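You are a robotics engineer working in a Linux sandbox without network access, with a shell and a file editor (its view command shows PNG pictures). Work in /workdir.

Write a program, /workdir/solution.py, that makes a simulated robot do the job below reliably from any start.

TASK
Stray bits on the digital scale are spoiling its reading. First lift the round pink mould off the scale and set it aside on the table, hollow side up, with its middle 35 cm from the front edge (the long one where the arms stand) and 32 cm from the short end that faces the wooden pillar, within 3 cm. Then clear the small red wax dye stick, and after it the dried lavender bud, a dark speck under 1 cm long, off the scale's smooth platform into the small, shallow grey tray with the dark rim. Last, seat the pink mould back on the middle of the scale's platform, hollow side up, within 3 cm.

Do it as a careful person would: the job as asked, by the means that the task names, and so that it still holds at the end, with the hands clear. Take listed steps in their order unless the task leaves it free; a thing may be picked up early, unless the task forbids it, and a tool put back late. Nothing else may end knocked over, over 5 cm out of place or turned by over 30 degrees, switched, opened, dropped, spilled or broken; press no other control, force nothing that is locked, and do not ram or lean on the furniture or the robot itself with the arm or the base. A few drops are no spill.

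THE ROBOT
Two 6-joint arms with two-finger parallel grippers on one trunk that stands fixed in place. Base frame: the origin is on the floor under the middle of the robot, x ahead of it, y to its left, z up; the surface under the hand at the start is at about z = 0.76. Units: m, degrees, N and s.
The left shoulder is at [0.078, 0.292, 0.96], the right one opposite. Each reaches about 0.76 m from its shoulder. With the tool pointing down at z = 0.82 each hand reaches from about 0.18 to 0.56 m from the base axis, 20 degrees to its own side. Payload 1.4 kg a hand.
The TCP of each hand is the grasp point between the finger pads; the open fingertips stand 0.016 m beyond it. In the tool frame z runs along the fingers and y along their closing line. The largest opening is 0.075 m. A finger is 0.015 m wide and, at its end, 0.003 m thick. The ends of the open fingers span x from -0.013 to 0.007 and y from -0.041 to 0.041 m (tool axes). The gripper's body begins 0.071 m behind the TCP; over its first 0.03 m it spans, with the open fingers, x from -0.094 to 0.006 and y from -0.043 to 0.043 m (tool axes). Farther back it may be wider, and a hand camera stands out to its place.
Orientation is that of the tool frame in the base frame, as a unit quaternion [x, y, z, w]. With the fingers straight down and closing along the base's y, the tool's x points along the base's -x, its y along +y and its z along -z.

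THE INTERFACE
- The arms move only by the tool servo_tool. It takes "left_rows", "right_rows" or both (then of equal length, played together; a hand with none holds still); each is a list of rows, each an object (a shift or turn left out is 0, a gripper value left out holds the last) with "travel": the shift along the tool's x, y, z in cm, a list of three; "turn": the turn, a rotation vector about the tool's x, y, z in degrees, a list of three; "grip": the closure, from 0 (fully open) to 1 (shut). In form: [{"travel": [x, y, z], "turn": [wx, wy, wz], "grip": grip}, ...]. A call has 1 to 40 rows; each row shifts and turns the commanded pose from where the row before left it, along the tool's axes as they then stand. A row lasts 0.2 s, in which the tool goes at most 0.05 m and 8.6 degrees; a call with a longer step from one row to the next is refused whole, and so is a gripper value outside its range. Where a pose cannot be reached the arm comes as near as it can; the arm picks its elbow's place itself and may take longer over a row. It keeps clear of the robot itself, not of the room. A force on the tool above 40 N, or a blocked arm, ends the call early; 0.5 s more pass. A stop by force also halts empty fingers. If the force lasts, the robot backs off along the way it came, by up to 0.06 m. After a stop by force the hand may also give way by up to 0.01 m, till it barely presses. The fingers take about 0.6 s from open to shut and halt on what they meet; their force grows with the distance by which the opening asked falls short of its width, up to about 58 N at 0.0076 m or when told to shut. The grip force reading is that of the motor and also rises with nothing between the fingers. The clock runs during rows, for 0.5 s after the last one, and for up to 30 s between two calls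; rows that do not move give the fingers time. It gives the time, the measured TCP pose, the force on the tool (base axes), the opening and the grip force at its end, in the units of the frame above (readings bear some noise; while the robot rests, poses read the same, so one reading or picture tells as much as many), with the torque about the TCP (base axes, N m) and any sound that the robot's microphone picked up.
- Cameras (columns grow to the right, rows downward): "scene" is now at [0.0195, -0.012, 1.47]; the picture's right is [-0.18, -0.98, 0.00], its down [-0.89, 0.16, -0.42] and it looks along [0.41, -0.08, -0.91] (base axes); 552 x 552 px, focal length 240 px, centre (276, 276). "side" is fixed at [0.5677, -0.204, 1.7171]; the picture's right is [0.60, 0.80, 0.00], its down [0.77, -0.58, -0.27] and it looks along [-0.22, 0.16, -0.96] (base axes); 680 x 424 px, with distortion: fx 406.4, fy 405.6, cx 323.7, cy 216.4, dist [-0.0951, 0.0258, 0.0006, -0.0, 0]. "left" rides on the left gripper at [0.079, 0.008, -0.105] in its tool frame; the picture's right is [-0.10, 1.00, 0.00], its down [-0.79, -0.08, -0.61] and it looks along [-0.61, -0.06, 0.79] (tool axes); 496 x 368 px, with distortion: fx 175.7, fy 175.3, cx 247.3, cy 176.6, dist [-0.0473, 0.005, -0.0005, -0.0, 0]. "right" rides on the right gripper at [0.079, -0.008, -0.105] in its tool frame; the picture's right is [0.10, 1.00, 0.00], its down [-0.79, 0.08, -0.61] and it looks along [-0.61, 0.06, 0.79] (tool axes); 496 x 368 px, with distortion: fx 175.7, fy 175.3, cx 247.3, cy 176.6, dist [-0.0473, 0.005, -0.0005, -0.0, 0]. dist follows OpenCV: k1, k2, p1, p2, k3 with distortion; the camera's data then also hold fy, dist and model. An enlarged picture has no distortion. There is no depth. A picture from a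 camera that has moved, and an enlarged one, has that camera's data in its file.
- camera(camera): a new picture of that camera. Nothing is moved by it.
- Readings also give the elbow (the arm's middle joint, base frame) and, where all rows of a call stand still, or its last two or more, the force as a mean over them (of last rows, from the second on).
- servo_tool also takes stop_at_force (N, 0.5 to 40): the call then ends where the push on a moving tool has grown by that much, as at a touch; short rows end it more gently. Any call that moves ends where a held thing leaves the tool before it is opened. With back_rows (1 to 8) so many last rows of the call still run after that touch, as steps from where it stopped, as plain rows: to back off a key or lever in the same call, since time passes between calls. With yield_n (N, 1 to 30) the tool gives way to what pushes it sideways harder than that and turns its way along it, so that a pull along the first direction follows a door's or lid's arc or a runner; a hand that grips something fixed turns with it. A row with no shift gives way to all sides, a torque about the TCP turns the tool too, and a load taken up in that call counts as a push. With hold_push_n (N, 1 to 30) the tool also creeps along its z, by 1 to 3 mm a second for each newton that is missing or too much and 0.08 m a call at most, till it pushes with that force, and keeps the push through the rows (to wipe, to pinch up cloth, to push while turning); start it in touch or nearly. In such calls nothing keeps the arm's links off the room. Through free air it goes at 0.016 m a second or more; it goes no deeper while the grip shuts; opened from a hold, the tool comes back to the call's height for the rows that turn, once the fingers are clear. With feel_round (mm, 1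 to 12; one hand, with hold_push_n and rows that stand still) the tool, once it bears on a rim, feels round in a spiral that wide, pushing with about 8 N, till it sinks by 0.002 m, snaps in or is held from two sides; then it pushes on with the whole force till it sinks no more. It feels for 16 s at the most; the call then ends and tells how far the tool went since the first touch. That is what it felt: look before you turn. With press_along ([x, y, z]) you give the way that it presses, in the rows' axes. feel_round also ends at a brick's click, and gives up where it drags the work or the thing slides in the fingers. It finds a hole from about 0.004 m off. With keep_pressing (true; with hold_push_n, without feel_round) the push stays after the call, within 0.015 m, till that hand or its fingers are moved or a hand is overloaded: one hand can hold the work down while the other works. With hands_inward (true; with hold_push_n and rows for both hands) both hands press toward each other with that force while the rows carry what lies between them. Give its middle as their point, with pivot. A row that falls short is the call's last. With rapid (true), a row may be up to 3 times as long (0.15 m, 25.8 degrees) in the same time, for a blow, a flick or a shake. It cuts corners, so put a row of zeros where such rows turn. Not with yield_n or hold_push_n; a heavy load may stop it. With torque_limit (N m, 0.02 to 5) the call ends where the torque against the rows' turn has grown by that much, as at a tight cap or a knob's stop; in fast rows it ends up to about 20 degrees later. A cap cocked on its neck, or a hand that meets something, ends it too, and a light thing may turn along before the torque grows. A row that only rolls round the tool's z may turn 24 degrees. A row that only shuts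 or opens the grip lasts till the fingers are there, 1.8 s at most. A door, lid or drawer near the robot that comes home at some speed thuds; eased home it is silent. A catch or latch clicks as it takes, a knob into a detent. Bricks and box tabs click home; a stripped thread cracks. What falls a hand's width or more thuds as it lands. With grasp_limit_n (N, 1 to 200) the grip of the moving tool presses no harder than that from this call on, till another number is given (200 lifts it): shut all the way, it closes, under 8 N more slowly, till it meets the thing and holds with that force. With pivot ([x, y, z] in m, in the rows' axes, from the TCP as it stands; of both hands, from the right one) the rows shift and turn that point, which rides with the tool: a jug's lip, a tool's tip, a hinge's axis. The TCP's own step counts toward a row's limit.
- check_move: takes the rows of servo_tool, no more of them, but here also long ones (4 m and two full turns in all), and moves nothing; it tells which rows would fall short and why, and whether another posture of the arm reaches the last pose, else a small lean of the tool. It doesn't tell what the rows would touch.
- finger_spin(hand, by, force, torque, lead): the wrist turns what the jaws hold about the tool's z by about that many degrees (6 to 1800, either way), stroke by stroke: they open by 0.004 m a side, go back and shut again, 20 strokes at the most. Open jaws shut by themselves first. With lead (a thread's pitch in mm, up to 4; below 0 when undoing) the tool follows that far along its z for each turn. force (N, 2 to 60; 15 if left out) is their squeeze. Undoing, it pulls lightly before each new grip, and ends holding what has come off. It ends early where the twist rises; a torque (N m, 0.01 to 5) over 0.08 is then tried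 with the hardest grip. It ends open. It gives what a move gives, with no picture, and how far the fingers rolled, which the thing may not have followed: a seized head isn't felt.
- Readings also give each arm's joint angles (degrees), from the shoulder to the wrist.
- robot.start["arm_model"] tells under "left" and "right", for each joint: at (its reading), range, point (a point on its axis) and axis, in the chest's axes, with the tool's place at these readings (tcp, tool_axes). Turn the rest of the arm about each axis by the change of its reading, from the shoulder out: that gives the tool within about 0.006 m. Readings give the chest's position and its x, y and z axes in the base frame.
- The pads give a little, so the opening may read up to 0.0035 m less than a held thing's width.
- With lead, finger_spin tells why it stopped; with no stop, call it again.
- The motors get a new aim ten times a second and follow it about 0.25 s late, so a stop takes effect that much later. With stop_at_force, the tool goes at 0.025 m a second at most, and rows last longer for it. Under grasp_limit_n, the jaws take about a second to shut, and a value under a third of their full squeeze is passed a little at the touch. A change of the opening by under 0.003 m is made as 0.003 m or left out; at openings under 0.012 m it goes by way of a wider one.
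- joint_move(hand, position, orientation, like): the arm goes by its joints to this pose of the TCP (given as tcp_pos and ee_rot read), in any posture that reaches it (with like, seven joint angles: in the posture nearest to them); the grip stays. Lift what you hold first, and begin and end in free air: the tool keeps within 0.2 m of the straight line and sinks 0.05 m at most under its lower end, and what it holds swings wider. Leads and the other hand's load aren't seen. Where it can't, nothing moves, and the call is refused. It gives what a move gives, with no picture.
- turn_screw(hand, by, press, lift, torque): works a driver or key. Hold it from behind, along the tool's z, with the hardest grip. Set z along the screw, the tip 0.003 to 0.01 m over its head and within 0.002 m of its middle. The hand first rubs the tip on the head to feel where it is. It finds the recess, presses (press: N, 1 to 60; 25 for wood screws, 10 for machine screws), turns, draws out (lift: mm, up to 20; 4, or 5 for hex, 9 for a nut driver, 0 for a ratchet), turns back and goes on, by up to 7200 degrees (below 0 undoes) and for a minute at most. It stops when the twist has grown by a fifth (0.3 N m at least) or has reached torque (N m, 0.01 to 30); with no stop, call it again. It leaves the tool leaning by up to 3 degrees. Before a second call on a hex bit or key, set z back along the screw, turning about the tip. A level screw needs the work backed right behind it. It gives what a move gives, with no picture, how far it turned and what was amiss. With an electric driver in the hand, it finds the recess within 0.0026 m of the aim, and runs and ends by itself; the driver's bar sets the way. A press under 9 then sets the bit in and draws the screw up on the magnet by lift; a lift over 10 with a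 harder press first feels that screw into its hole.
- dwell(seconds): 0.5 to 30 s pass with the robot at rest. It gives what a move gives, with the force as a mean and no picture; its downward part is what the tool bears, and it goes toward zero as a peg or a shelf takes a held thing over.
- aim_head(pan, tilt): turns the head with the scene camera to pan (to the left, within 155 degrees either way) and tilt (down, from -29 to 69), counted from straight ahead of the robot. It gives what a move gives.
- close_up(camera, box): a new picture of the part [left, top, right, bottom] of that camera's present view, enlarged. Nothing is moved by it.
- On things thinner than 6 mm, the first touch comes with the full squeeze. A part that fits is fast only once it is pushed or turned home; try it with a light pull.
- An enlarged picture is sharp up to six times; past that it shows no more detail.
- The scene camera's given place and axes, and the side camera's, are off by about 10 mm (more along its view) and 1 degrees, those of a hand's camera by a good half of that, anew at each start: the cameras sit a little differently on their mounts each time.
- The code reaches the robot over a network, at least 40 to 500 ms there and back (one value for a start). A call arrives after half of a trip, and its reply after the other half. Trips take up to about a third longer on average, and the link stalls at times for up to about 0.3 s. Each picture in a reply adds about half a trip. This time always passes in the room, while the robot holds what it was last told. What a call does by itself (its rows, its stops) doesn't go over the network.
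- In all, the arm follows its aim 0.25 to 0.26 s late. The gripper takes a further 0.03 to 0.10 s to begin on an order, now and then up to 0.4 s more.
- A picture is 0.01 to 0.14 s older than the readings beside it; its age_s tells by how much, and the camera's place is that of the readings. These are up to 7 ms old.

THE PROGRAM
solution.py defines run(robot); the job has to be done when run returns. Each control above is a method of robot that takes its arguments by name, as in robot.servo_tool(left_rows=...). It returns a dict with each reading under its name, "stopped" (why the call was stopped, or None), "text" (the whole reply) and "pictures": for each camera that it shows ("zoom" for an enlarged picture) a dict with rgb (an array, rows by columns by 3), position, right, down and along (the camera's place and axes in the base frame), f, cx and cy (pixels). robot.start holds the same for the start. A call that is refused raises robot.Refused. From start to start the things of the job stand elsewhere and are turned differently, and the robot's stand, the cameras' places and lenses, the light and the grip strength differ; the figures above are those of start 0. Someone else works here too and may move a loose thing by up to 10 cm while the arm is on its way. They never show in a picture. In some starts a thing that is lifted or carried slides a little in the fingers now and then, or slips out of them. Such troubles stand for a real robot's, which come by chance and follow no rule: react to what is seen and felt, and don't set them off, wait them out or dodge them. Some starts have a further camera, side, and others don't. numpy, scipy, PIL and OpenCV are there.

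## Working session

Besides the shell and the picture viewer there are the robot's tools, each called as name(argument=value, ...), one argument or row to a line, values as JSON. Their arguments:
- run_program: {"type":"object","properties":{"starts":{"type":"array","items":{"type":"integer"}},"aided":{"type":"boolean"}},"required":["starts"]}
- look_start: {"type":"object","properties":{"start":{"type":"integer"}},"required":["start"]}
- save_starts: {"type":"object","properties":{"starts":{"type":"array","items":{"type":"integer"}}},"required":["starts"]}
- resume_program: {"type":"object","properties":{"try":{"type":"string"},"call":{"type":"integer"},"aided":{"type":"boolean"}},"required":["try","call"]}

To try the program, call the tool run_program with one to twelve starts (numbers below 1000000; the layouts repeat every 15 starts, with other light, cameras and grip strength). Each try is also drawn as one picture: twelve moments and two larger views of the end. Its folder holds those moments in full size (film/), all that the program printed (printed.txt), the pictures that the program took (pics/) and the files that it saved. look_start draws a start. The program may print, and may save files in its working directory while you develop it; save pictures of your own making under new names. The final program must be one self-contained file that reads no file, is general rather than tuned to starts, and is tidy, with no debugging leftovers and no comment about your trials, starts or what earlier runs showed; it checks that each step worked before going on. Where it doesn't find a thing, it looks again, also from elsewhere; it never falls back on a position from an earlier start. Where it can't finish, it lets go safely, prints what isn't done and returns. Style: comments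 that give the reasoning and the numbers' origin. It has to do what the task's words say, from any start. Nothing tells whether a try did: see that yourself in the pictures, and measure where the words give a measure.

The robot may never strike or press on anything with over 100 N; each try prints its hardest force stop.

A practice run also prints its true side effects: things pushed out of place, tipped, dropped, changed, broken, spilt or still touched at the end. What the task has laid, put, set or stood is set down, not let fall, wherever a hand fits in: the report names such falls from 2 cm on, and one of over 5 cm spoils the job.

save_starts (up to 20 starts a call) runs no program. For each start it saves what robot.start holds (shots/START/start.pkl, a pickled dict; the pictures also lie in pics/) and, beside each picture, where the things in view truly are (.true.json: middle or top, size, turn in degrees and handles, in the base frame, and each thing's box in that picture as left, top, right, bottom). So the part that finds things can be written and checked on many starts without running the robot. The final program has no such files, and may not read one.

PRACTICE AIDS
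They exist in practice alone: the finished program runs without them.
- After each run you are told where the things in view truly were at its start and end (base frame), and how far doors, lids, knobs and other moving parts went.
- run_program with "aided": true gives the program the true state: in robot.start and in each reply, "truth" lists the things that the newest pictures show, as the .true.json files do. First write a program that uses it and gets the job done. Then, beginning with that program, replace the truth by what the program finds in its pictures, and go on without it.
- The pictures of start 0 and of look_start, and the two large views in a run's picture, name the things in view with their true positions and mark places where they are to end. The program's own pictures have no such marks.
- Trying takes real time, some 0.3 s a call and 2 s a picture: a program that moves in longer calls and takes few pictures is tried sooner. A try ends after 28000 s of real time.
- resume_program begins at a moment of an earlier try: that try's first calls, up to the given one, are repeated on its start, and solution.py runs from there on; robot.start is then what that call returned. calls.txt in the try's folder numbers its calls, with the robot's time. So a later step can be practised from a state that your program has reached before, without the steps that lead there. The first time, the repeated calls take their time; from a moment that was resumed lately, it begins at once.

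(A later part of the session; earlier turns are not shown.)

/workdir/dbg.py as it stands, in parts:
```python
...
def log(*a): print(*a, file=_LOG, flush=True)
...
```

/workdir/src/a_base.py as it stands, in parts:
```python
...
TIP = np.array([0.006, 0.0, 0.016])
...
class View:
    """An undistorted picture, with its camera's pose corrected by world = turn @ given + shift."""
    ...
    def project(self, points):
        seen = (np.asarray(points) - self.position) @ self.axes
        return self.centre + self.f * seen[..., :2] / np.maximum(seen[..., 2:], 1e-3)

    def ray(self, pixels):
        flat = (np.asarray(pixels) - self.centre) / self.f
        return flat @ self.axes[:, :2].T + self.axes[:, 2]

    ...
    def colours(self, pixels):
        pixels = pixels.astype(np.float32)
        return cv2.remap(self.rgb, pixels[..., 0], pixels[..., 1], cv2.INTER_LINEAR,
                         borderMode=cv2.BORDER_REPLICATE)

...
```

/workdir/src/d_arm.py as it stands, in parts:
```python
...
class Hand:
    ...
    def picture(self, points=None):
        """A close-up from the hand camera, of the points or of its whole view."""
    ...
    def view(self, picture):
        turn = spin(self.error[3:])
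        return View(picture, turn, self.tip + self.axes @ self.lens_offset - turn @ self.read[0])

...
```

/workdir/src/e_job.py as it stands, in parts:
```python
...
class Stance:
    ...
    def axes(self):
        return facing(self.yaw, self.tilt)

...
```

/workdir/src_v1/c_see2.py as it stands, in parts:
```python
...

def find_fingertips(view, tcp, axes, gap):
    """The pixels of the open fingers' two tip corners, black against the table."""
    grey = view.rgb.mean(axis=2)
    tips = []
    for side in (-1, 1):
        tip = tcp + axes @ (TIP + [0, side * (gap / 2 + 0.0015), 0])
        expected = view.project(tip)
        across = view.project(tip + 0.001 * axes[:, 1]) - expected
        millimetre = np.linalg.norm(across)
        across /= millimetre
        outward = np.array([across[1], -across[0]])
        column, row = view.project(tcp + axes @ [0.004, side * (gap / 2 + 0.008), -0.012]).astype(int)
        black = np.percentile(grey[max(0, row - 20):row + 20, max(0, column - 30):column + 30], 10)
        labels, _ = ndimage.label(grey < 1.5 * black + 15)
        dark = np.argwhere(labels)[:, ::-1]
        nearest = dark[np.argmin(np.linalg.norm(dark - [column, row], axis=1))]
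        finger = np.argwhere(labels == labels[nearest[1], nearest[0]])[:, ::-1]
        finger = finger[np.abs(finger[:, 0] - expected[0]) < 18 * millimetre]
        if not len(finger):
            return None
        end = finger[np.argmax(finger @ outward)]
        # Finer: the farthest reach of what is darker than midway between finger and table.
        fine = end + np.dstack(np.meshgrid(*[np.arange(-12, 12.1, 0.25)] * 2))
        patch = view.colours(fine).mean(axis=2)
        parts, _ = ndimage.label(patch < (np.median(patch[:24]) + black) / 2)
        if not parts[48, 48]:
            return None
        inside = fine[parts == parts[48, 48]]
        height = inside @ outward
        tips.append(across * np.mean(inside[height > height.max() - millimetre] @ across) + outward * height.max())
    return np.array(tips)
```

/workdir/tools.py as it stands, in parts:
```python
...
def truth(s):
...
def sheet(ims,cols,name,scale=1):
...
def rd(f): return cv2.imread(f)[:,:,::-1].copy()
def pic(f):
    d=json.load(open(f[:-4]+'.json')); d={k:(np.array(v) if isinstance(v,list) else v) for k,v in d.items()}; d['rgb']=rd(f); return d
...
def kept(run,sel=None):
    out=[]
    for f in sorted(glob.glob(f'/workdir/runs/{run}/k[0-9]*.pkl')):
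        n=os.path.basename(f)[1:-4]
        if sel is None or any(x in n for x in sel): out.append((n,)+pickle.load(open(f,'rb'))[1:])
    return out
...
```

```bash
cd /workdir && cat build.py dbg.py drop.py ed.py tools.py dev.py lg.sh sm.py w3.py; ls runs; ls shots | head -50
```

```text
import glob,sys,re
mode=sys.argv[1]; extra=sys.argv[2:] 
files=sorted(glob.glob('/workdir/src/[a-y]_*.py'))
s=''.join(open(f).read() for f in files)
if mode=='final': s=''.join(l for l in s.splitlines(True) if '#DBG' not in l).rstrip('\n')+'\n'
else: s+=open('/workdir/dbg.py').read()
for e in extra: s+=open(e).read() if e.endswith('.py') else '\n'+e+'\n'
compile(s,'solution.py','exec'); open('/workdir/solution.py','w').write(s); print(len(s.splitlines()),'lines')
import pickle as _pk
np.set_printoptions(precision=1, suppress=True, linewidth=200)
_LOG = open('log.txt', 'w')
def log(*a): print(*a, file=_LOG, flush=True)
def logmove(h, n):
    r = h.reply
    log('   t%.0f n%d tip' % (r['clock'], n), h.tip * 1000, 'yaw %.0f tilt %.1f roll %.1f' % (heading(np.cross(h.axes[:, 1], UP)), np.degrees(np.arcsin(-h.axes[2, 0])), np.degrees(np.arcsin(h.axes[2, 1]))), 'lag', (h.read[0] - h.aim[0]) * 1000, 'el %.0f' % h.joints[2], 'Fz', r['right_wrist_force'][2], 'gap %.1f' % (1000 * h.gap), r['right_finger_force'], r['stopped'] or '', *[l[:300] for l in r['text'].splitlines() if not l.startswith(('clock','left_','right_','right joints','chest','head','truth'))])
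_KEPT = []
def keep(name, view, **more):
    d = dict(view.__dict__); d['rgb'] = np.uint8(np.round(view.rgb)); _KEPT.append((name, d, {k: (v.__dict__ if hasattr(v, '__dict__') else v) for k, v in more.items()}))
    _pk.dump(_KEPT[-1], open('k%03d_%s.pkl' % (len(_KEPT), name), 'wb'))
def show(t): return None if t is None else (t.foot * 1000, round(float(t.yaw), 1))

# ---- practice harness: open the fingers in mid-carry
import os
_rng = np.random.default_rng(int.from_bytes(os.urandom(4), 'little'))
DROPS = {}
_travel = Job.travel
def _travel2(self, stance):
    name = self.holding
    todo = DROPS.get(name)
    if todo and apart(self.hand.tip, stance.tip) > 0.07:
        share = todo.pop(0)
        if share is not None:
            share = _rng.uniform(*share)
            play = self.hand.play
            def play2(rows, **o):
                if len(rows) >= 5 and apart(self.hand.aim[0], self.hand.read[0]) > 0.05:
                    k = int(share * len(rows)); rows[k]['grip'] = float(max(0, 1 - (self.hand.gap + 0.014) / FULL_GAP))
                    log('DROP', name, 'row', k, 'of', len(rows)); print('DROP', name, k, len(rows))
                    del self.hand.play
                    play(rows[:k + 3], **o); self.hand.aim = self.hand.read
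                    self.holding = None
                    raise Trouble('dropped on purpose')
                return play(rows, **o)
            self.hand.play = play2
    return _travel(self, stance)
Job.travel = _travel2
A,B,C,D,J,M=['/workdir/src/'+x for x in ('a_base.py','b_see.py','c_see2.py','d_arm.py','e_job.py','y_main.py')]
def sub(f,a,b,n=1):
    s=open(f).read(); assert s.count(a)==n,(f,a,s.count(a)); open(f,'w').write(s.replace(a,b))
import pickle, json, numpy as np, cv2
def load(s): return pickle.load(open(f'/workdir/shots/{s}/start.pkl','rb'))
def truth(s):
    out={}
    for c in ['scene','side','left','right']:
        try: t=json.load(open(f'/workdir/shots/{s}/pics/000_{c}.true.json'))
        except: continue
        for th in t['things']:
            k=th['name']+('_top' if 'top' in th else '')
            th=dict(th); th.pop('box',None)
            out.setdefault(k,[])
            if th not in out[k]: out[k].append(th)
    return out
def sheet(ims,cols,name,scale=1):
    h=max(i.shape[0] for i in ims); w=max(i.shape[1] for i in ims)
    rows=(len(ims)+cols-1)//cols
    S=np.zeros((rows*h,cols*w,3),np.uint8)
    for k,i in enumerate(ims):
        if i.ndim==2: i=np.dstack([i]*3)
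        S[k//cols*h:k//cols*h+i.shape[0],k%cols*w:k%cols*w+i.shape[1]]=i
    if scale!=1: S=cv2.resize(S,None,fx=scale,fy=scale,interpolation=cv2.INTER_AREA if scale<1 else cv2.INTER_CUBIC)
    cv2.imwrite(name,S[:,:,::-1])
import glob,os
def rd(f): return cv2.imread(f)[:,:,::-1].copy()
def pic(f):
    d=json.load(open(f[:-4]+'.json')); d={k:(np.array(v) if isinstance(v,list) else v) for k,v in d.items()}; d['rgb']=rd(f); return d
def runsheet(run,name,cols=3,sel=None,scale=1):
    fs=[f for f in sorted(glob.glob(f'/workdir/runs/{run}/pics/*.png')) if not os.path.basename(f).startswith('000')]
    if sel is not None: fs=[fs[i] for i in sel] if not isinstance(sel,slice) else fs[sel]
    ims=[]
    for f in fs:
        i=rd(f); cv2.putText(i,os.path.basename(f)[:-4],(4,16),0,0.55,(255,255,0),2); ims.append(i)
    sheet(ims,cols,name,scale)
def data(run): return pickle.load(open(f'/workdir/runs/{run}/data.pkl','rb'))
def projn(p,X):
    d=np.asarray(X)-p['position']; z=d@p['along']
    return np.stack([p['cx']+p['f']*(d@p['right'])/z,p['cy']+p['f']*(d@p['down'])/z],-1)
def ortho(p,o,eu,ev,nu,nv):
    U,V=np.meshgrid(np.arange(nu),np.arange(nv))
    X=np.asarray(o)+U[...,None]*np.asarray(eu)+V[...,None]*np.asarray(ev)
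    uv=projn(p,X).astype(np.float32)
    return cv2.remap(p['rgb'],uv[...,0],uv[...,1],cv2.INTER_CUBIC)
def kept(run,sel=None):
    out=[]
    for f in sorted(glob.glob(f'/workdir/runs/{run}/k[0-9]*.pkl')):
        n=os.path.basename(f)[1:-4]
        if sel is None or any(x in n for x in sel): out.append((n,)+pickle.load(open(f,'rb'))[1:])
    return out
def ksheet(run,sel=None,cols=4,scale=0.75,name='/workdir/v/a.png'):
    ims=[]
    for n,d,m in kept(run,sel):
        i=d['rgb'].copy()
        if i.shape[0]>400: i=cv2.resize(i,(369,369),interpolation=cv2.INTER_AREA)
        cv2.putText(i,n,(4,18),0,0.65,(255,255,0),2); ims.append(i)
    sheet(ims,cols,name,scale)
import glob
from tools import *
for f in sorted(glob.glob('/workdir/src/[a-y]_*.py')): exec(compile(open(f).read(),f,'exec'))
np.set_printoptions(precision=1,suppress=True)
def mkview(d):
    v=View.__new__(View); v.__dict__=dict(d); v.rgb=d['rgb'].astype(np.float32); return v
def mkthing(d):
    s=d['size']; s=next((x for x in (MOULD,STICK,BUD,TRAY) if np.allclose(x,s)),s); return Thing(d['foot'],d['yaw'],s)
#!/bin/bash
# condensed log
grep -v '^   t[0-9]' runs/$1*/log.txt | grep -v 'learn\|travel\|scale fit' | sed 's/array//g; s/  */ /g; s/(\[ */[/g; s/\])/]/g' | cut -c1-${2:-230}
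import sys,glob,re
for r in sorted(glob.glob('/workdir/runs/%s*'%sys.argv[1]),key=lambda r:int(r.split('start')[-1])):
    L=open(r+'/log.txt').read().splitlines(); out=[]
    for i,l in enumerate(L):
        if l.startswith('SPOT'): out.append('spot'+re.sub(r' +',' ',l[15:]))
        if l.startswith('=='): out.append('|'+l[3:18])
        if l.startswith(('TROUBLE','GIVEUP','DROP')): out.append('!!'+l[8:90]+'@%d'%(i+1))
    print(r.split('/')[-1],' '.join(out))
from dev import *
import time,sys
def hollow(view,mould):
    ring = np.array([[np.cos(a), np.sin(a), 0] for a in np.radians(np.arange(0, 360, 10))])
    circles = mould.world(UP * MOULD[2] + np.array([0.006, 0.011, 0.016, 0.027,0.031])[:, None, None] * ring)
    red = view.colours(view.project(circles))[..., 0]
    return np.percentile(red[:3],70)/np.percentile(red[3:],15), np.percentile(red[:3], 30)/np.median(red[3:])
def go(run,n,d,m):
    view=mkview(d); near=m['known']['foot'] if 'known' in m else np.array([.4,0,.8])
    for mask in red_patches(view)[:1]:
        depth = ndimage.distance_transform_edt(mask)
        middle = view.hit(np.argwhere(depth > 0.9 * depth.max()).mean(axis=0)[::-1], near[2] + MOULD[2] / 2)
        outline = red_outline(view, mask)
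        t=time.time()
        lv,mf=fit_outline(view, outline, Thing(at_height(middle, near[2]), 0, MOULD))
        print(run,n,'level',lv.foot*1000,'%.2f'%(mf*1000),'off %.0f'%(off_level(lv)*1000),'hol %.2f %.2f'%hollow(view,lv))
        seen=[]
        for dh in range(0,360,90):
            th,mf=fit_outline(view, outline, Thing(at_height(middle, near[2]), 0, MOULD,35,dh))
            if any(abs(th.slope-s)<2 and abs(wrapped(th.downhill-h))<8 for s,h in seen): continue
            seen.append((th.slope,th.downhill))
            print('       ',th.foot*1000,'slope %.0f dh %.0f  %.2f'%(th.slope,th.downhill,mf*1000),'off %.0f'%(off_level(th)*1000),'hol %.2f %.2f'%hollow(view,th))
    print('   t %.2f'%(time.time()-t))
for run in ['013_start6','013_start7','013_start10','013_start11','013_start13','013_start14']:
    k=kept(run,['wide']); go(run,*k[1])
    for x in kept(run,['mould'])[4:5]: go(run,*x)
k=kept('014_start20',['wide']); go('20',*k[4])
go('20',*kept('014_start20',['mould'])[8])
002_start0
003_start0
004_start0
005_start0
005_start1
005_start12
005_start3
005_start8
005_start9
006_start0
006_start1
006_start8
007_start0
008_start0
009_start8
010_start1
011_start1
012_start2
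012_start3
012_start4
012_start5
012_start8
012_start9
013_start10
013_start11
013_start13
013_start14
013_start6
013_start7
014_start15
014_start16
014_start17
014_start18
014_start19
014_start20
014_start21
014_start22
014_start25
014_start26
014_start27
014_start29
0
1
10
11
12
13
14
2
3
4
5
6
7
8
9
```

View /workdir/start0/pics/000_scene.png

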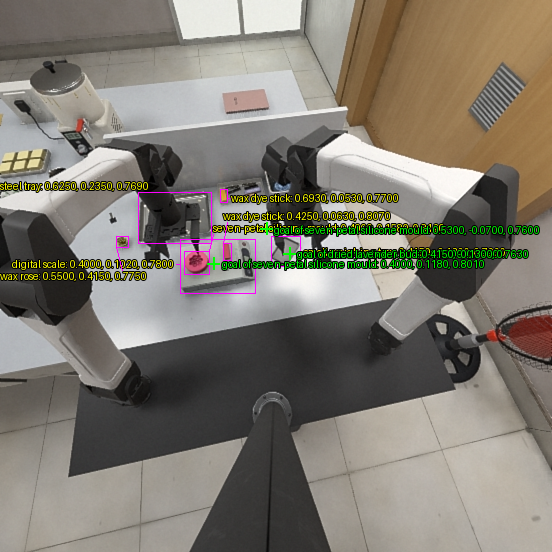

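```bash
cd /workdir && python -c "
from dev import *
ims=[]
for r in ['014_start15','014_start20','014_start26','014_start22']:
    k=kept(r,['wide']); ims.append(k[0][1]['rgb'])
k=kept('014_start20',['wide']); ims+= [k[4][1]['rgb'], k[-1][1]['rgb']]
sheet(ims,3,'v/a.png',0.9)
"; python sm.py 014; cat runs/014_start20/printed.txt; python - <<'E'
from tools import *
for k,v in truth(0).items(): print(k,v)
E
```

```text
014_start15 spot [ 129. -190. -41.] |set the mould a |clear the stick |clear the bud i |seat the mould  |see that stick 
014_start16 spot [ 132. -190. -41.] |set the mould a |clear the stick |clear the bud i |seat the mould  |see that stick 
014_start17 spot [ 126.7 -192.2 -41. ] |set the mould a |clear the stick |clear the bud i |seat the mould  |see that stick 
014_start18 spot [ 132. -190. -41.] |set the mould a |clear the stick |clear the bud i |seat the mould  |see that stick 
014_start19 spot [ 130. -190. -41.] |set the mould a |clear the stick |clear the bud i |seat the mould  |see that stick 
014_start20 spot [ 133.3 -187.7 -41. ] |set the mould a |clear the stick |clear the bud i |seat the mould  !!a move ended early: stopped in row 8 (right hand): the held thing left the tool; t@204 !!the mould is not where it was@220 !!the mould is not where it was@235 !!the mould is not where it was@250 !!the mould is not where it was@265 !!the mould is not where it was@280 !!the mould is not where it was@295 !!the mould is not where it was@310 !!ight tries were not enough@319
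014_start21 spot [ 132. -190. -41.] |set the mould a |clear the stick |clear the bud i |seat the mould  |see that stick 
014_start22 spot [ 128.7 -190.3 -41. ] |set the mould a |clear the stick |clear the bud i !!the bud is not where it was@128 |seat the mould  |see that stick 
014_start25 spot [ 130. -190. -41.] |set the mould a |clear the stick |clear the bud i |seat the mould  |see that stick 
014_start26 !!he hand camera does not show the fingertips@17
014_start27 spot [ 130. -190. -41.] |set the mould a |clear the stick |clear the bud i |seat the mould  |see that stick 
014_start29 spot [ 130. -188. -41.] |set the mould a |clear the stick |clear the bud i |seat the mould  |see that stick 
Looking again, as a move ended early: stopped in row 8 (right hand): the held thing left the tool; the commanded pose is now the measured one.
Looking again, as the mould is not where it was.
Looking again, as the mould is not where it was.
Looking again, as the mould is not where it was.
Looking again, as the mould is not where it was.
Looking again, as the mould is not where it was.
Looking again, as the mould is not where it was.
Looking again, as the mould is not where it was.
Giving up, as eight tries were not enough. Not done: seat the mould on the scale; see that stick and bud have stayed in the tray.
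seven-petal silicone mould [{'name': 'seven-petal silicone mould', 'centre': [0.4, 0.158, 0.812], 'size': [0.073, 0.073, 0.022], 'yaw': -90.0, 'tilt': 0, 'foot_top_z': [0.801, 0.823]}]
white desk top_top [{'name': 'white desk top', 'top': [0.39, -0.2, 0.76], 'size': [0.34, 0.38], 'yaw': -90.0}]
wax dye stick [{'name': 'wax dye stick', 'centre': [0.425, 0.063, 0.807], 'size': [0.02, 0.06, 0.013], 'yaw': -90.0, 'tilt': 0, 'foot_top_z': [0.801, 0.814]}, {'name': 'wax dye stick', 'centre': [0.693, 0.053, 0.77], 'size': [0.02, 0.058, 0.013], 'yaw': -87.0, 'tilt': 0, 'foot_top_z': [0.764, 0.777]}]
small weighing tray_top [{'name': 'small weighing tray', 'top': [0.415, -0.13, 0.763], 'size': [0.056, 0.088], 'yaw': -131.0}]
scale platform_top [{'name': 'scale platform', 'top': [0.4, 0.118, 0.801], 'size': [0.17, 0.132], 'yaw': -90.0}]
digital scale [{'name': 'digital scale', 'centre': [0.4, 0.102, 0.78], 'size': [0.146, 0.227, 0.041], 'yaw': 0.0, 'tilt': 0, 'foot_top_z': [0.76, 0.801]}]
tare button [{'name': 'tare button', 'centre': [0.35, 0.004, 0.783], 'handles': [[0.35, 0.003, 0.785]], 'moves': 'slides', 'axis': [0.0, 0.64, -0.76], 'now': -0.0, 'shut_open': [0.0, 0.002]}]
scale power button [{'name': 'scale power button', 'centre': [0.456, 0.005, 0.784], 'handles': [[0.456, 0.004, 0.785]], 'moves': 'slides', 'axis': [0.0, 0.64, -0.76], 'now': -0.0, 'shut_open': [0.0, 0.002]}]
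small weighing tray [{'name': 'small weighing tray', 'centre': [0.415, -0.13, 0.766], 'size': [0.066, 0.098, 0.012], 'yaw': -131.0, 'tilt': 0, 'foot_top_z': [0.76, 0.771]}]
steel tray [{'name': 'steel tray', 'centre': [0.625, 0.235, 0.769], 'size': [0.25, 0.19, 0.018], 'yaw': -90.0, 'tilt': 0, 'foot_top_z': [0.76, 0.778]}]
lockable drawer [{'name': 'lockable drawer', 'centre': [0.344, -0.017, 0.64], 'handles': [[0.183, -0.017, 0.596]], 'moves': 'slides', 'axis': [-1.0, 0.0, 0.0], 'now': 0.0, 'shut_open': [0.0, 0.33]}]
large fresh five-petal wax flower [{'name': 'large fresh five-petal wax flower', 'centre': [0.65, 0.285, 0.778], 'size': [0.043, 0.043, 0.019], 'yaw': -90.0, 'tilt': 0, 'foot_top_z': [0.769, 0.788]}]
five-petal silicone mould [{'name': 'five-petal silicone mould', 'centre': [0.65, 0.285, 0.777], 'size': [0.076, 0.076, 0.026], 'yaw': -90.0, 'tilt': 0, 'foot_top_z': [0.764, 0.79]}]
wax rose [{'name': 'wax rose', 'centre': [0.55, 0.415, 0.775], 'size': [0.038, 0.037, 0.03], 'yaw': -90.0, 'tilt': 0, 'foot_top_z': [0.76, 0.79]}]
blue hand fan rotor [{'name': 'blue hand fan rotor', 'centre': [0.659, -0.165, 0.803], 'moves': 'turns', 'axis': [0.0, 0.0, 1.0], 'pivot': [0.659, -0.165, 0.803], 'now': 0.0, 'shut_open': [0.0, 360.0]}]
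```

View /workdir/v/a.png

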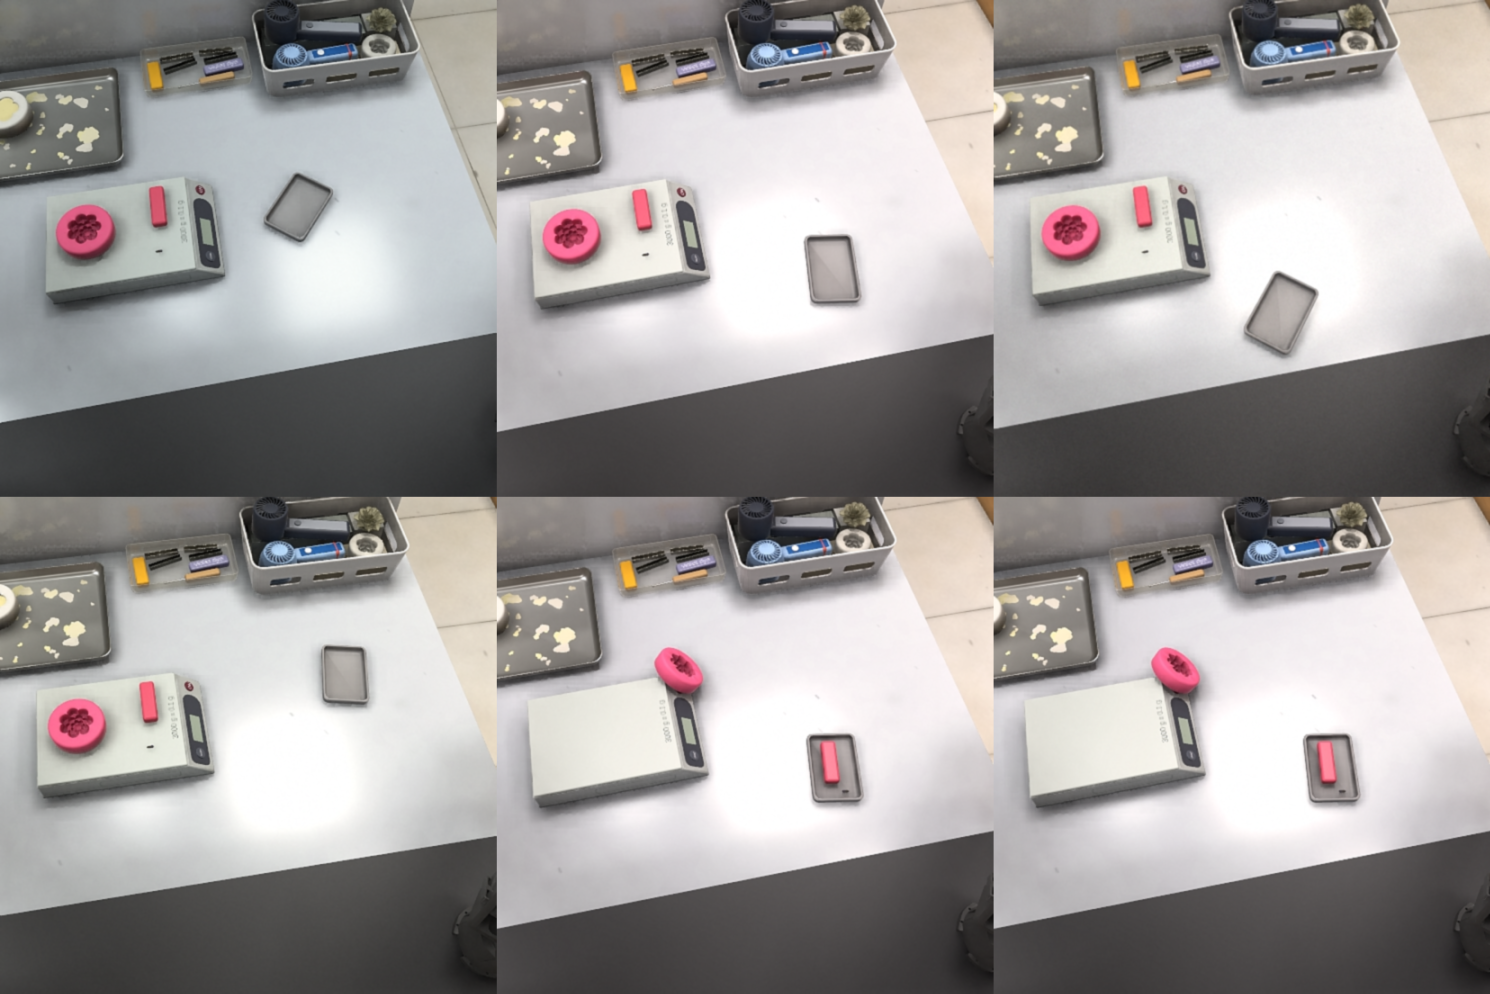

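```bash
cd /workdir && head -20 runs/014_start26/log.txt | cut -c1-200; python -c "
from dev import *
ims=[rd('runs/014_start26/pics/%s_zoom.png'%n) for n in ('015','017','020','022')]
sheet(ims,2,'v/a.png',1.3)
"; cat runs/014_start26/calls.txt | head -30; cat runs/014_start26/pics/015_zoom.json; ls u*.py t*.py x*.py; grep -l find_fingertips *.py
```

```text
   t7 n13 tip [ 203.4 -448.2  914.3] yaw -30 tilt -0.3 roll -0.2 lag [-1.6  1.8 -0.7] el 118 Fz -0.9 gap 74.9 0.1 
scale 147 [390.7  83.9 821.1] 0.5136252341236685
SURVEY {'tray': (array([ 250.4, -128.9,  760. ]), -38.1), 'mould': (array([391.1, 123.4, 801. ]), 1.7), 'stick': (array([417.7,  28.5, 801. ]), 0.6), 'bud': (array([351.1,  32.4, 801. ]), 85.8)} marks
   t16 n1 tip [ 203.8 -448.6  914.5] yaw -30 tilt -0.3 roll -0.2 lag [-1.2  1.4 -0.5] el 118 Fz -0.1 gap 74.9 0.1 
 travel [ 203.8 -448.6  914.5  -30.3   -0.3] [ 220. -320.  900.   -0.    0.] top 915
   t19 n8 tip [ 220.2 -321.4  900.1] yaw 0 tilt -0.2 roll 0.1 lag [ 0.2 -1.4  0.1] el 130 Fz 0.9 gap 74.9 0.0 
tips [-47.4   3.3  47.8] [ 35.1 -28.5  13.7]
 travel [ 220.2 -321.4  900.1    0.3   -0.2] [ 290. -320.  900.   -0.    0.] top 900
   t21 n5 tip [ 286.6 -320.9  899.8] yaw 0 tilt -0.9 roll 0.2 lag [-3.4 -0.9 -0.2] el 115 Fz -0.1 gap 74.9 0.1 
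tips [-47.4   3.3  47.8] [ 35.1 -28.6  13.8]
 travel [ 286.6 -320.9  899.8    0.3   -0.9] [ 360. -320.  900.    0.    0.] top 900
   t23 n5 tip [ 359.1 -320.3  900.3] yaw -0 tilt -0.1 roll 0.2 lag [-0.9 -0.3  0.3] el 98 Fz -1.5 gap 74.9 0.1 
tips [-47.4   3.5  47.7] [ 35.1 -28.7  13.8]
 travel [ 359.1 -320.3  900.3   -0.1   -0.1] [ 360. -240.  900.    0.    0.] top 900
   t26 n6 tip [ 359.4 -243.   899.3] yaw -0 tilt -0.1 roll 0.3 lag [-0.6 -3.  -0.7] el 97 Fz -0.7 gap 74.9 0.0 
tips [-47.3   3.3  48. ] [ 35.1 -28.6  13.8]
GIVEUP the hand camera does not show the fingertips
 travel [ 359.4 -243.   899.3   -0.    -0.1] [ 205. -450.  915.  -30.    0.] top 915
   t30 n14 tip [ 204.7 -448.1  914.6] yaw -30 tilt 0.1 roll -0.2 lag [-0.3  1.9 -0.4] el 118 Fz -1.3 gap 74.9 0.0 
1 0.2 s camera
2 3.3 s servo_tool
3 6.7 s servo_tool
4 8.0 s aim_head
5 9.3 s dwell
6 9.5 s camera
7 10.0 s close_up
8 10.8 s close_up
9 11.3 s close_up
10 11.7 s close_up
11 16.4 s servo_tool
12 18.8 s servo_tool
13 19.1 s close_up
14 21.1 s servo_tool
15 21.3 s close_up
16 23.3 s servo_tool
17 23.6 s close_up
18 25.7 s servo_tool
19 26.0 s close_up
20 29.8 s servo_tool
{"position": [0.148, -0.3295, 1.0217], "right": [-0.1012, 0.9949, 0.0028], "down": [0.7906, 0.0787, 0.6072], "along": [0.604, 0.0636, -0.7945], "f": 477.4, "cx": 240.1, "cy": 264.7, "age_s": 0.036}t1.py
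t2.py
t3.py
t4.py
t5.py
t6.py
t7.py
tools.py
u1.py
u2.py
u3.py
u3b.py
u4.py
u5.py
u6.py
u7.py
u8.py
u9.py
x1.py
x2.py
solution.py
u6.py
```

View /workdir/v/a.png

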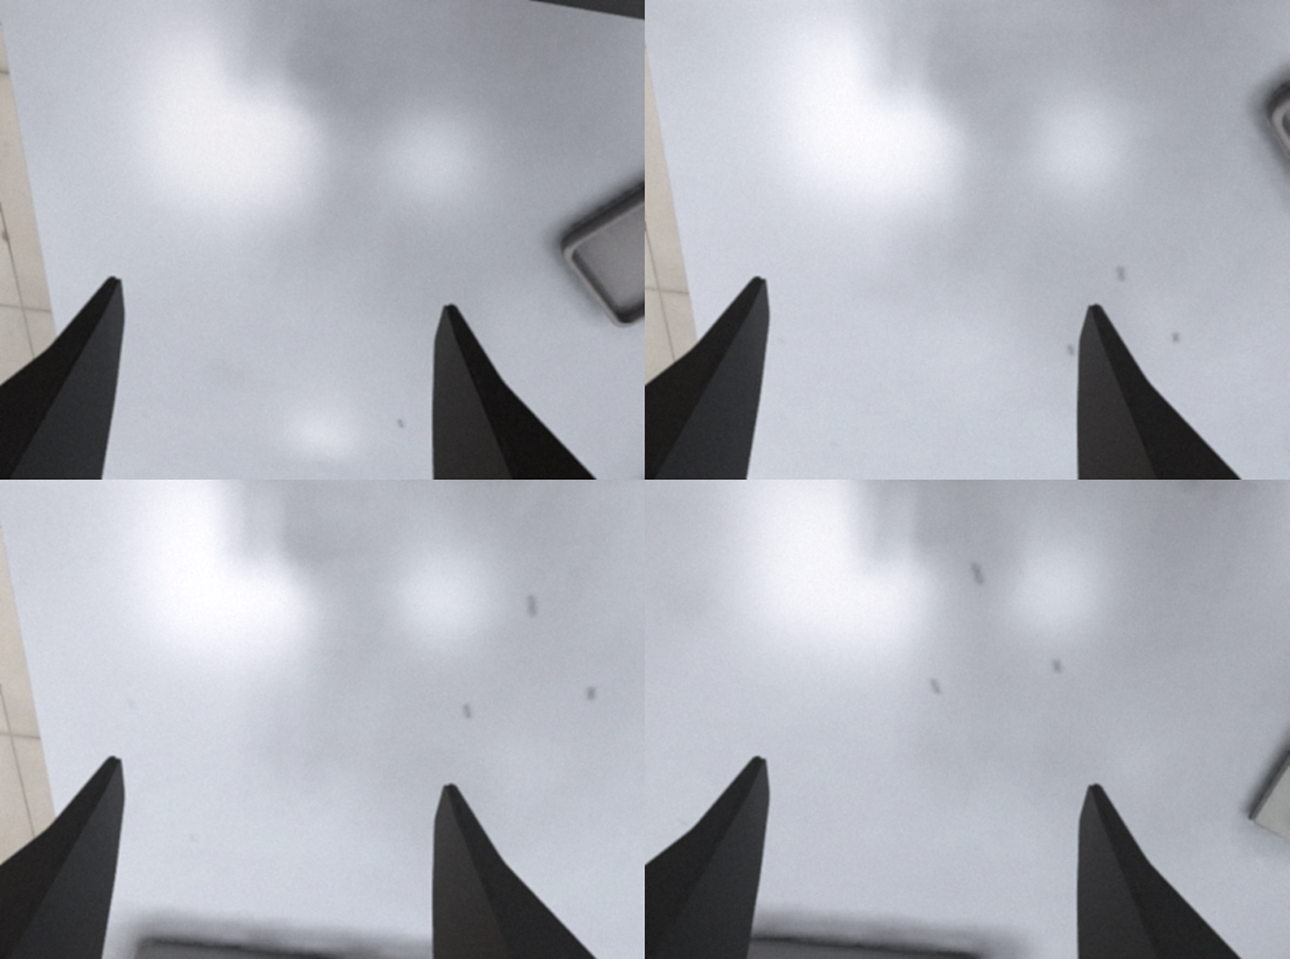

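```bash
cd /workdir && cat u6.py; ls runs/014_start26 runs/014_start26/pics; cat runs/014_start26/pics/000_right.json; cat runs/014_start26/pics/00[1-5]_right.json
```

```text
exec(open('dev.py').read())
import time
def pose(r): return np.array(r['right_tcp_pos']),Rotation.from_quat(r['right_ee_rot']).as_matrix()
for s in [0,1,3,8,9,12]:
    D=data(f'005_start{s}'); T=D['truth']; c=np.array(T['scale platform_top']['top']); sc=Scale(c,0); tt=np.array(T['small weighing tray']['centre']); ty=T['small weighing tray']['yaw']+90
    f=search_scale(View(D['scene_scale'])); turn=f.axes.T; sh=c-turn@f.middle
    v=View(D['scene_tray'],turn,sh); t=time.time(); tr=find_tray(v,c+[0,-0.2,0],0.3,sc,None)
    print(s,'tray',(tr.foot-tt)[:2]*1000,round((tr.yaw-ty+90)%180-90,1),round(time.time()-t,2),end=' ')
    for n in['tray','tray_z']:
        h=find_tray(View(D[n]),tt,0.1,sc,None); print(h and ((h.foot-tt)[:2]*1000,round((h.yaw-ty+90)%180-90,1)),end=' ')
    t=time.time(); e=find_table_edge(v,c,-90,np.arange(-15,15.1,1),[sc,tr]); print('\n  end',heading(e[0]),(e[1]-c)*1000,round(time.time()-t,2),end=' ')
    t=time.time(); B=find_specks(View(D['scene_scale'],turn,sh),c,0.12); print('bud',[((b.foot-c)[:2]*1000,round(b.yaw)) for b in B],round(time.time()-t,2),end=' ')
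    B=find_specks(v,at_height(c+[0,-0.3,0],TABLE),0.2); print('table',[((b.foot-c)[:2]*1000) for b in B if b.foot[0]<c[0]+0.17])
    p=D['fing']; P,R=pose(p['read']); gap=p['read']['right_finger_gap']; v=View(p); u=find_fingertips(v,P,R,gap); d=v.ray(u)@R
    t=np.linalg.lstsq(np.c_[-d[0],d[1]],[0,gap+0.0034,0],rcond=None)[0]; off=TIP-((v.position-P)@R+t@d/2); print('  off',off*1000,end=' ')
    for n in['over','bud']:
        P,R=pose(D[n]['read']); v=View(D[n],np.eye(3),R@off); f=refit_scale(v,sc,P,8)
        if not f: print(n,'nofit'); continue
        turn=f.axes.T; v=View(D[n],turn,c-turn@f.middle+turn@R@off); e=find_table_edge(v,c,180,[0],[sc,tr]); 
        print(n,f.support,e and (e[1]-c)[0].round(3),[((b.foot-c)[:2]*1000,round(b.yaw)) for b in find_specks(v,c,0.12) if sc.off_platform(b.foot)<0],end=' ')
    print()
runs/014_start26:
calls.txt
film
film.png
k001_wide.pkl
k002_close.pkl
log.txt
pics
printed.txt
solution.py

runs/014_start26/pics:
000_left.json
000_left.png
000_right.json
000_right.png
000_scene.json
000_scene.png
000_side.json
000_side.png
001_right.json
001_right.png
007_scene.json
007_scene.png
008_zoom.json
008_zoom.png
009_zoom.json
009_zoom.png
010_zoom.json
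010_zoom.png
011_zoom.json
011_zoom.png
015_zoom.json
015_zoom.png
017_zoom.json
017_zoom.png
020_zoom.json
020_zoom.png
022_zoom.json
022_zoom.png
{"position": [0.2834, -0.162, 1.0439], "right": [-0.0958, 0.9954, -0.0014], "down": [0.7957, 0.0774, 0.6007], "along": [0.598, 0.0565, -0.7995], "f": 175.7, "cx": 247.3, "cy": 176.6, "fy": 175.3, "dist": [-0.0473, 0.005, -0.0005, -0.0, 0], "model": "radial", "age_s": 0.041}{"position": [0.2835, -0.1621, 1.0439], "right": [-0.0953, 0.9954, -0.0014], "down": [0.7958, 0.0771, 0.6007], "along": [0.598, 0.0562, -0.7995], "f": 175.7, "cx": 247.3, "cy": 176.6, "fy": 175.3, "dist": [-0.0473, 0.005, -0.0005, -0.0, 0], "model": "radial", "age_s": 0.042}
```

```bash
cd /workdir && python - <<'E'
from ed import *
s=open(C).read()
i=s.index('def find_fingertips')
s=s[:i]+'''def find_fingertips(view, tcp, axes, gap):
    """The pixels of the open fingers' two tip corners. The fingers' faces are up to a third as
    bright as the table, which fills most of the picture."""
    grey = view.rgb.mean(axis=2)
    labels, _ = ndimage.label(grey < 0.5 * np.median(grey))
    dark = np.argwhere(labels)[:, ::-1]
    tips = []
    for side in (-1, 1):
        tip = tcp + axes @ (TIP + [0, side * (gap / 2 + 0.0015), 0])
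        expected = view.project(tip)
        across = view.project(tip + 0.001 * axes[:, 1]) - expected
        millimetre = np.linalg.norm(across)
        across /= millimetre
        outward = np.array([across[1], -across[0]])
        root = view.project(tcp + axes @ [0.004, side * (gap / 2 + 0.008), -0.012])
        near = dark[np.abs(dark[:, 0] - expected[0]) < 18 * millimetre]
        if not len(near):
            return None
        owners = labels[near[:, 1], near[:, 0]]
        finger = near[owners == owners[np.argmin(np.linalg.norm(near - root, axis=1))]]
        black = np.percentile(grey[finger[:, 1], finger[:, 0]], 25)
        # Finer: the farthest reach of what is darker than midway between finger and table.
        fine = finger[np.argmax(finger @ outward)] + np.dstack(np.meshgrid(*[np.arange(-12, 12.1, 0.25)] * 2))
        patch = view.colours(fine).mean(axis=2)
        parts, _ = ndimage.label(patch < (np.median(patch[:24]) + black) / 2)
        if not parts[60, 48]:                                       # 3 pixels in from the end
            return None
        inside = fine[parts == parts[60, 48]]
        height = inside @ outward
        tips.append(across * np.mean(inside[height > height.max() - millimetre] @ across) + outward * height.max())
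    return np.array(tips)
'''
open(C,'w').write(s)
E
cat > f1.py <<'E'
from dev import *
import re
R0=np.array([[0.10,1.0,0.0],[-0.79,0.08,-0.61],[-0.61,0.06,0.79]]).T
u,_,vt=np.linalg.svd(R0); R0=u@vt
for r in sorted(glob.glob('runs/01[1-9]_*')):
    old=[l for l in open(r+'/log.txt') if l.startswith('tips')]
    k=0
    for f in sorted(glob.glob(r+'/pics/0[0-3]*_zoom.png')):
        p=pic(f)
        if p['rgb'].shape[0]>400 or not 440<p['f']<520 or p['position'][1]>-0.14 or k>=len(old): continue
        v=View(p); axes=v.axes@R0.T; tcp=v.position-axes@[0.079,-0.008,-0.105]; gap=0.0749
        px=find_fingertips(v,tcp,axes,gap)
        if px is None: print(f,'NONE'); continue
        rays=v.ray(px)@axes; pair,span=np.c_[-rays[0],rays[1]],np.array([0,gap+0.0034,0]); d=np.linalg.lstsq(pair,span,rcond=None)[0]
        off=(tcp+axes@TIP-v.position)@axes-d@rays/2
        print(f[5:],off*1000,(pair@d-span)*1000,'| old',old[k].strip()[5:],'med',np.median(v.rgb).round()); k+=1
E
python f1.py
```

```text
011_start1/pics/015_zoom.png [-4.5  1.8  6.4] [ 0.4 -0.   0.2] | old [-4.1  1.   6.6] [ 0.3 -0.   0.2] med 187.0
012_start2/pics/015_zoom.png [-8.2  2.7 12. ] [ 0.1 -0.   0.1] | old [-8.6  2.2 12.1] [ 0.1 -0.   0. ] med 209.0
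012_start3/pics/015_zoom.png [-1.6  2.1  0.1] [ 0.5 -0.   0.3] | old [-1.8  2.1  0.1] [ 0.4 -0.   0.2] med 180.0
012_start4/pics/015_zoom.png [ 0.5  2.5 -0. ] [-0.2 -0.  -0.1] | old [ 0.9  2.6 -0.1] [-0.3 -0.  -0.2] med 190.0
012_start5/pics/015_zoom.png [ 3.1  0.4 -4.1] [ 0.2 -0.   0.1] | old [ 3.1 -0.4 -4. ] [-0.1 -0.  -0.1] med 234.0
012_start8/pics/015_zoom.png [  6.7   0.8 -10.2] [ 0.5 -0.   0.3] | old [ 6.8  0.2 -9.9] [ 0.5 -0.   0.3] med 170.0
012_start9/pics/015_zoom.png [ 2.8  3.3 -3.3] [ 0.4 -0.   0.2] | old [ 3.1  2.9 -3.5] [ 0.2 -0.   0.1] med 191.0
013_start10/pics/015_zoom.png [-4.1 -1.1  7.2] [ 0. -0.  0.] | old [-4.2 -1.7  7.2] [-0.2 -0.  -0.1] med 197.0
013_start11/pics/015_zoom.png [-3.   4.7  5.7] [ 0.9 -0.   0.5] | old [-2.4  4.3  6.3] [ 0.5 -0.   0.3] med 191.0
013_start13/pics/015_zoom.png [ 5.9 -1.6 -4. ] [ 0.1 -0.   0. ] | old [ 5.6 -1.2 -3.5] [ 0. -0.  0.] med 182.0
013_start14/pics/015_zoom.png [-7.1  2.9  5.8] [-0.5 -0.  -0.3] | old [-6.5  2.5  5.6] [-0.6 -0.  -0.4] med 186.0
013_start6/pics/015_zoom.png [ 3.8 -3.7  6.3] [ 0.2 -0.   0.2] | old [ 3.7 -3.2  6.3] [-0. -0. -0.] med 145.0
013_start7/pics/015_zoom.png [-0.4 -1.9 -3.4] [ 0.3 -0.   0.1] | old [-0.7 -1.8 -3.4] [-0.1 -0.  -0. ] med 173.0
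014_start15/pics/015_zoom.png [ 1.2 -3.9 -2.8] [-0.4 -0.  -0.3] | old [ 1.7 -3.7 -2.8] [-0.6 -0.  -0.4] med 211.0
014_start16/pics/015_zoom.png [-1.3  0.8 -8.1] [ 1.  -0.   0.5] | old [-1.9  0.3 -8.1] [ 0.9 -0.   0.5] med 187.0
014_start17/pics/015_zoom.png [  3.3   4.9 -11.5] [ 0. -0.  0.] | old [  4.    4.3 -11.2] [-0.1 -0.  -0.1] med 207.0
014_start18/pics/015_zoom.png [-0.8  4.1  9.4] [ 0.4 -0.   0.2] | old [-0.9  3.8  9.6] [ 0.4 -0.   0.2] med 212.0
014_start19/pics/015_zoom.png [-15.7  -7.8  18.3] [ 9.6 -1.6  5.6] | old [ 2.3 -3.9 -0.6] [-0.1 -0.  -0. ] med 195.0
014_start20/pics/015_zoom.png [ 4.9  4.1 -8.5] [-0.2 -0.  -0.1] | old [ 4.5  4.  -8.6] [-0.3 -0.  -0.2] med 196.0
014_start21/pics/015_zoom.png [ 1.4 -1.8  0.8] [ 0.4 -0.   0.3] | old [ 1.6 -2.2  0.4] [ 0.3 -0.   0.2] med 205.0
014_start22/pics/015_zoom.png [-7.7 -1.8  8.3] [ 0.1 -0.   0.1] | old [-7.3 -2.2  8.3] [ 0. -0.  0.] med 160.0
014_start25/pics/015_zoom.png [0.8 3.2 4.5] [-0.1 -0.  -0.1] | old [0.6 3.4 4.5] [-0.2 -0.  -0.2] med 153.0
014_start26/pics/015_zoom.png [ 5.3  6.5 -0.3] [ 0.2 -0.   0.1] | old [-47.4   3.3  47.8] [ 35.1 -28.5  13.7] med 185.0
014_start26/pics/017_zoom.png [ 5.3  6.5 -0.3] [ 0.2 -0.   0.1] | old [-47.4   3.3  47.8] [ 35.1 -28.6  13.8] med 195.0
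014_start26/pics/020_zoom.png [ 5.3  6.5 -0.3] [ 0.2 -0.   0.1] | old [-47.4   3.5  47.7] [ 35.1 -28.7  13.8] med 198.0
014_start26/pics/022_zoom.png [ 5.3  6.5 -0.3] [ 0.2 -0.   0.1] | old [-47.3   3.3  48. ] [ 35.1 -28.6  13.8] med 187.0
014_start27/pics/015_zoom.png [  5.9  -5.3 -11.2] [-0.1 -0.  -0.1] | old [  7.2  -5.6 -12.4] [-0.2 -0.  -0.1] med 189.0
014_start29/pics/015_zoom.png [1.3 1.7 5.4] [-0.1 -0.  -0.1] | old [1.6 2.1 5.6] [-0.2 -0.  -0.1] med 202.0
```

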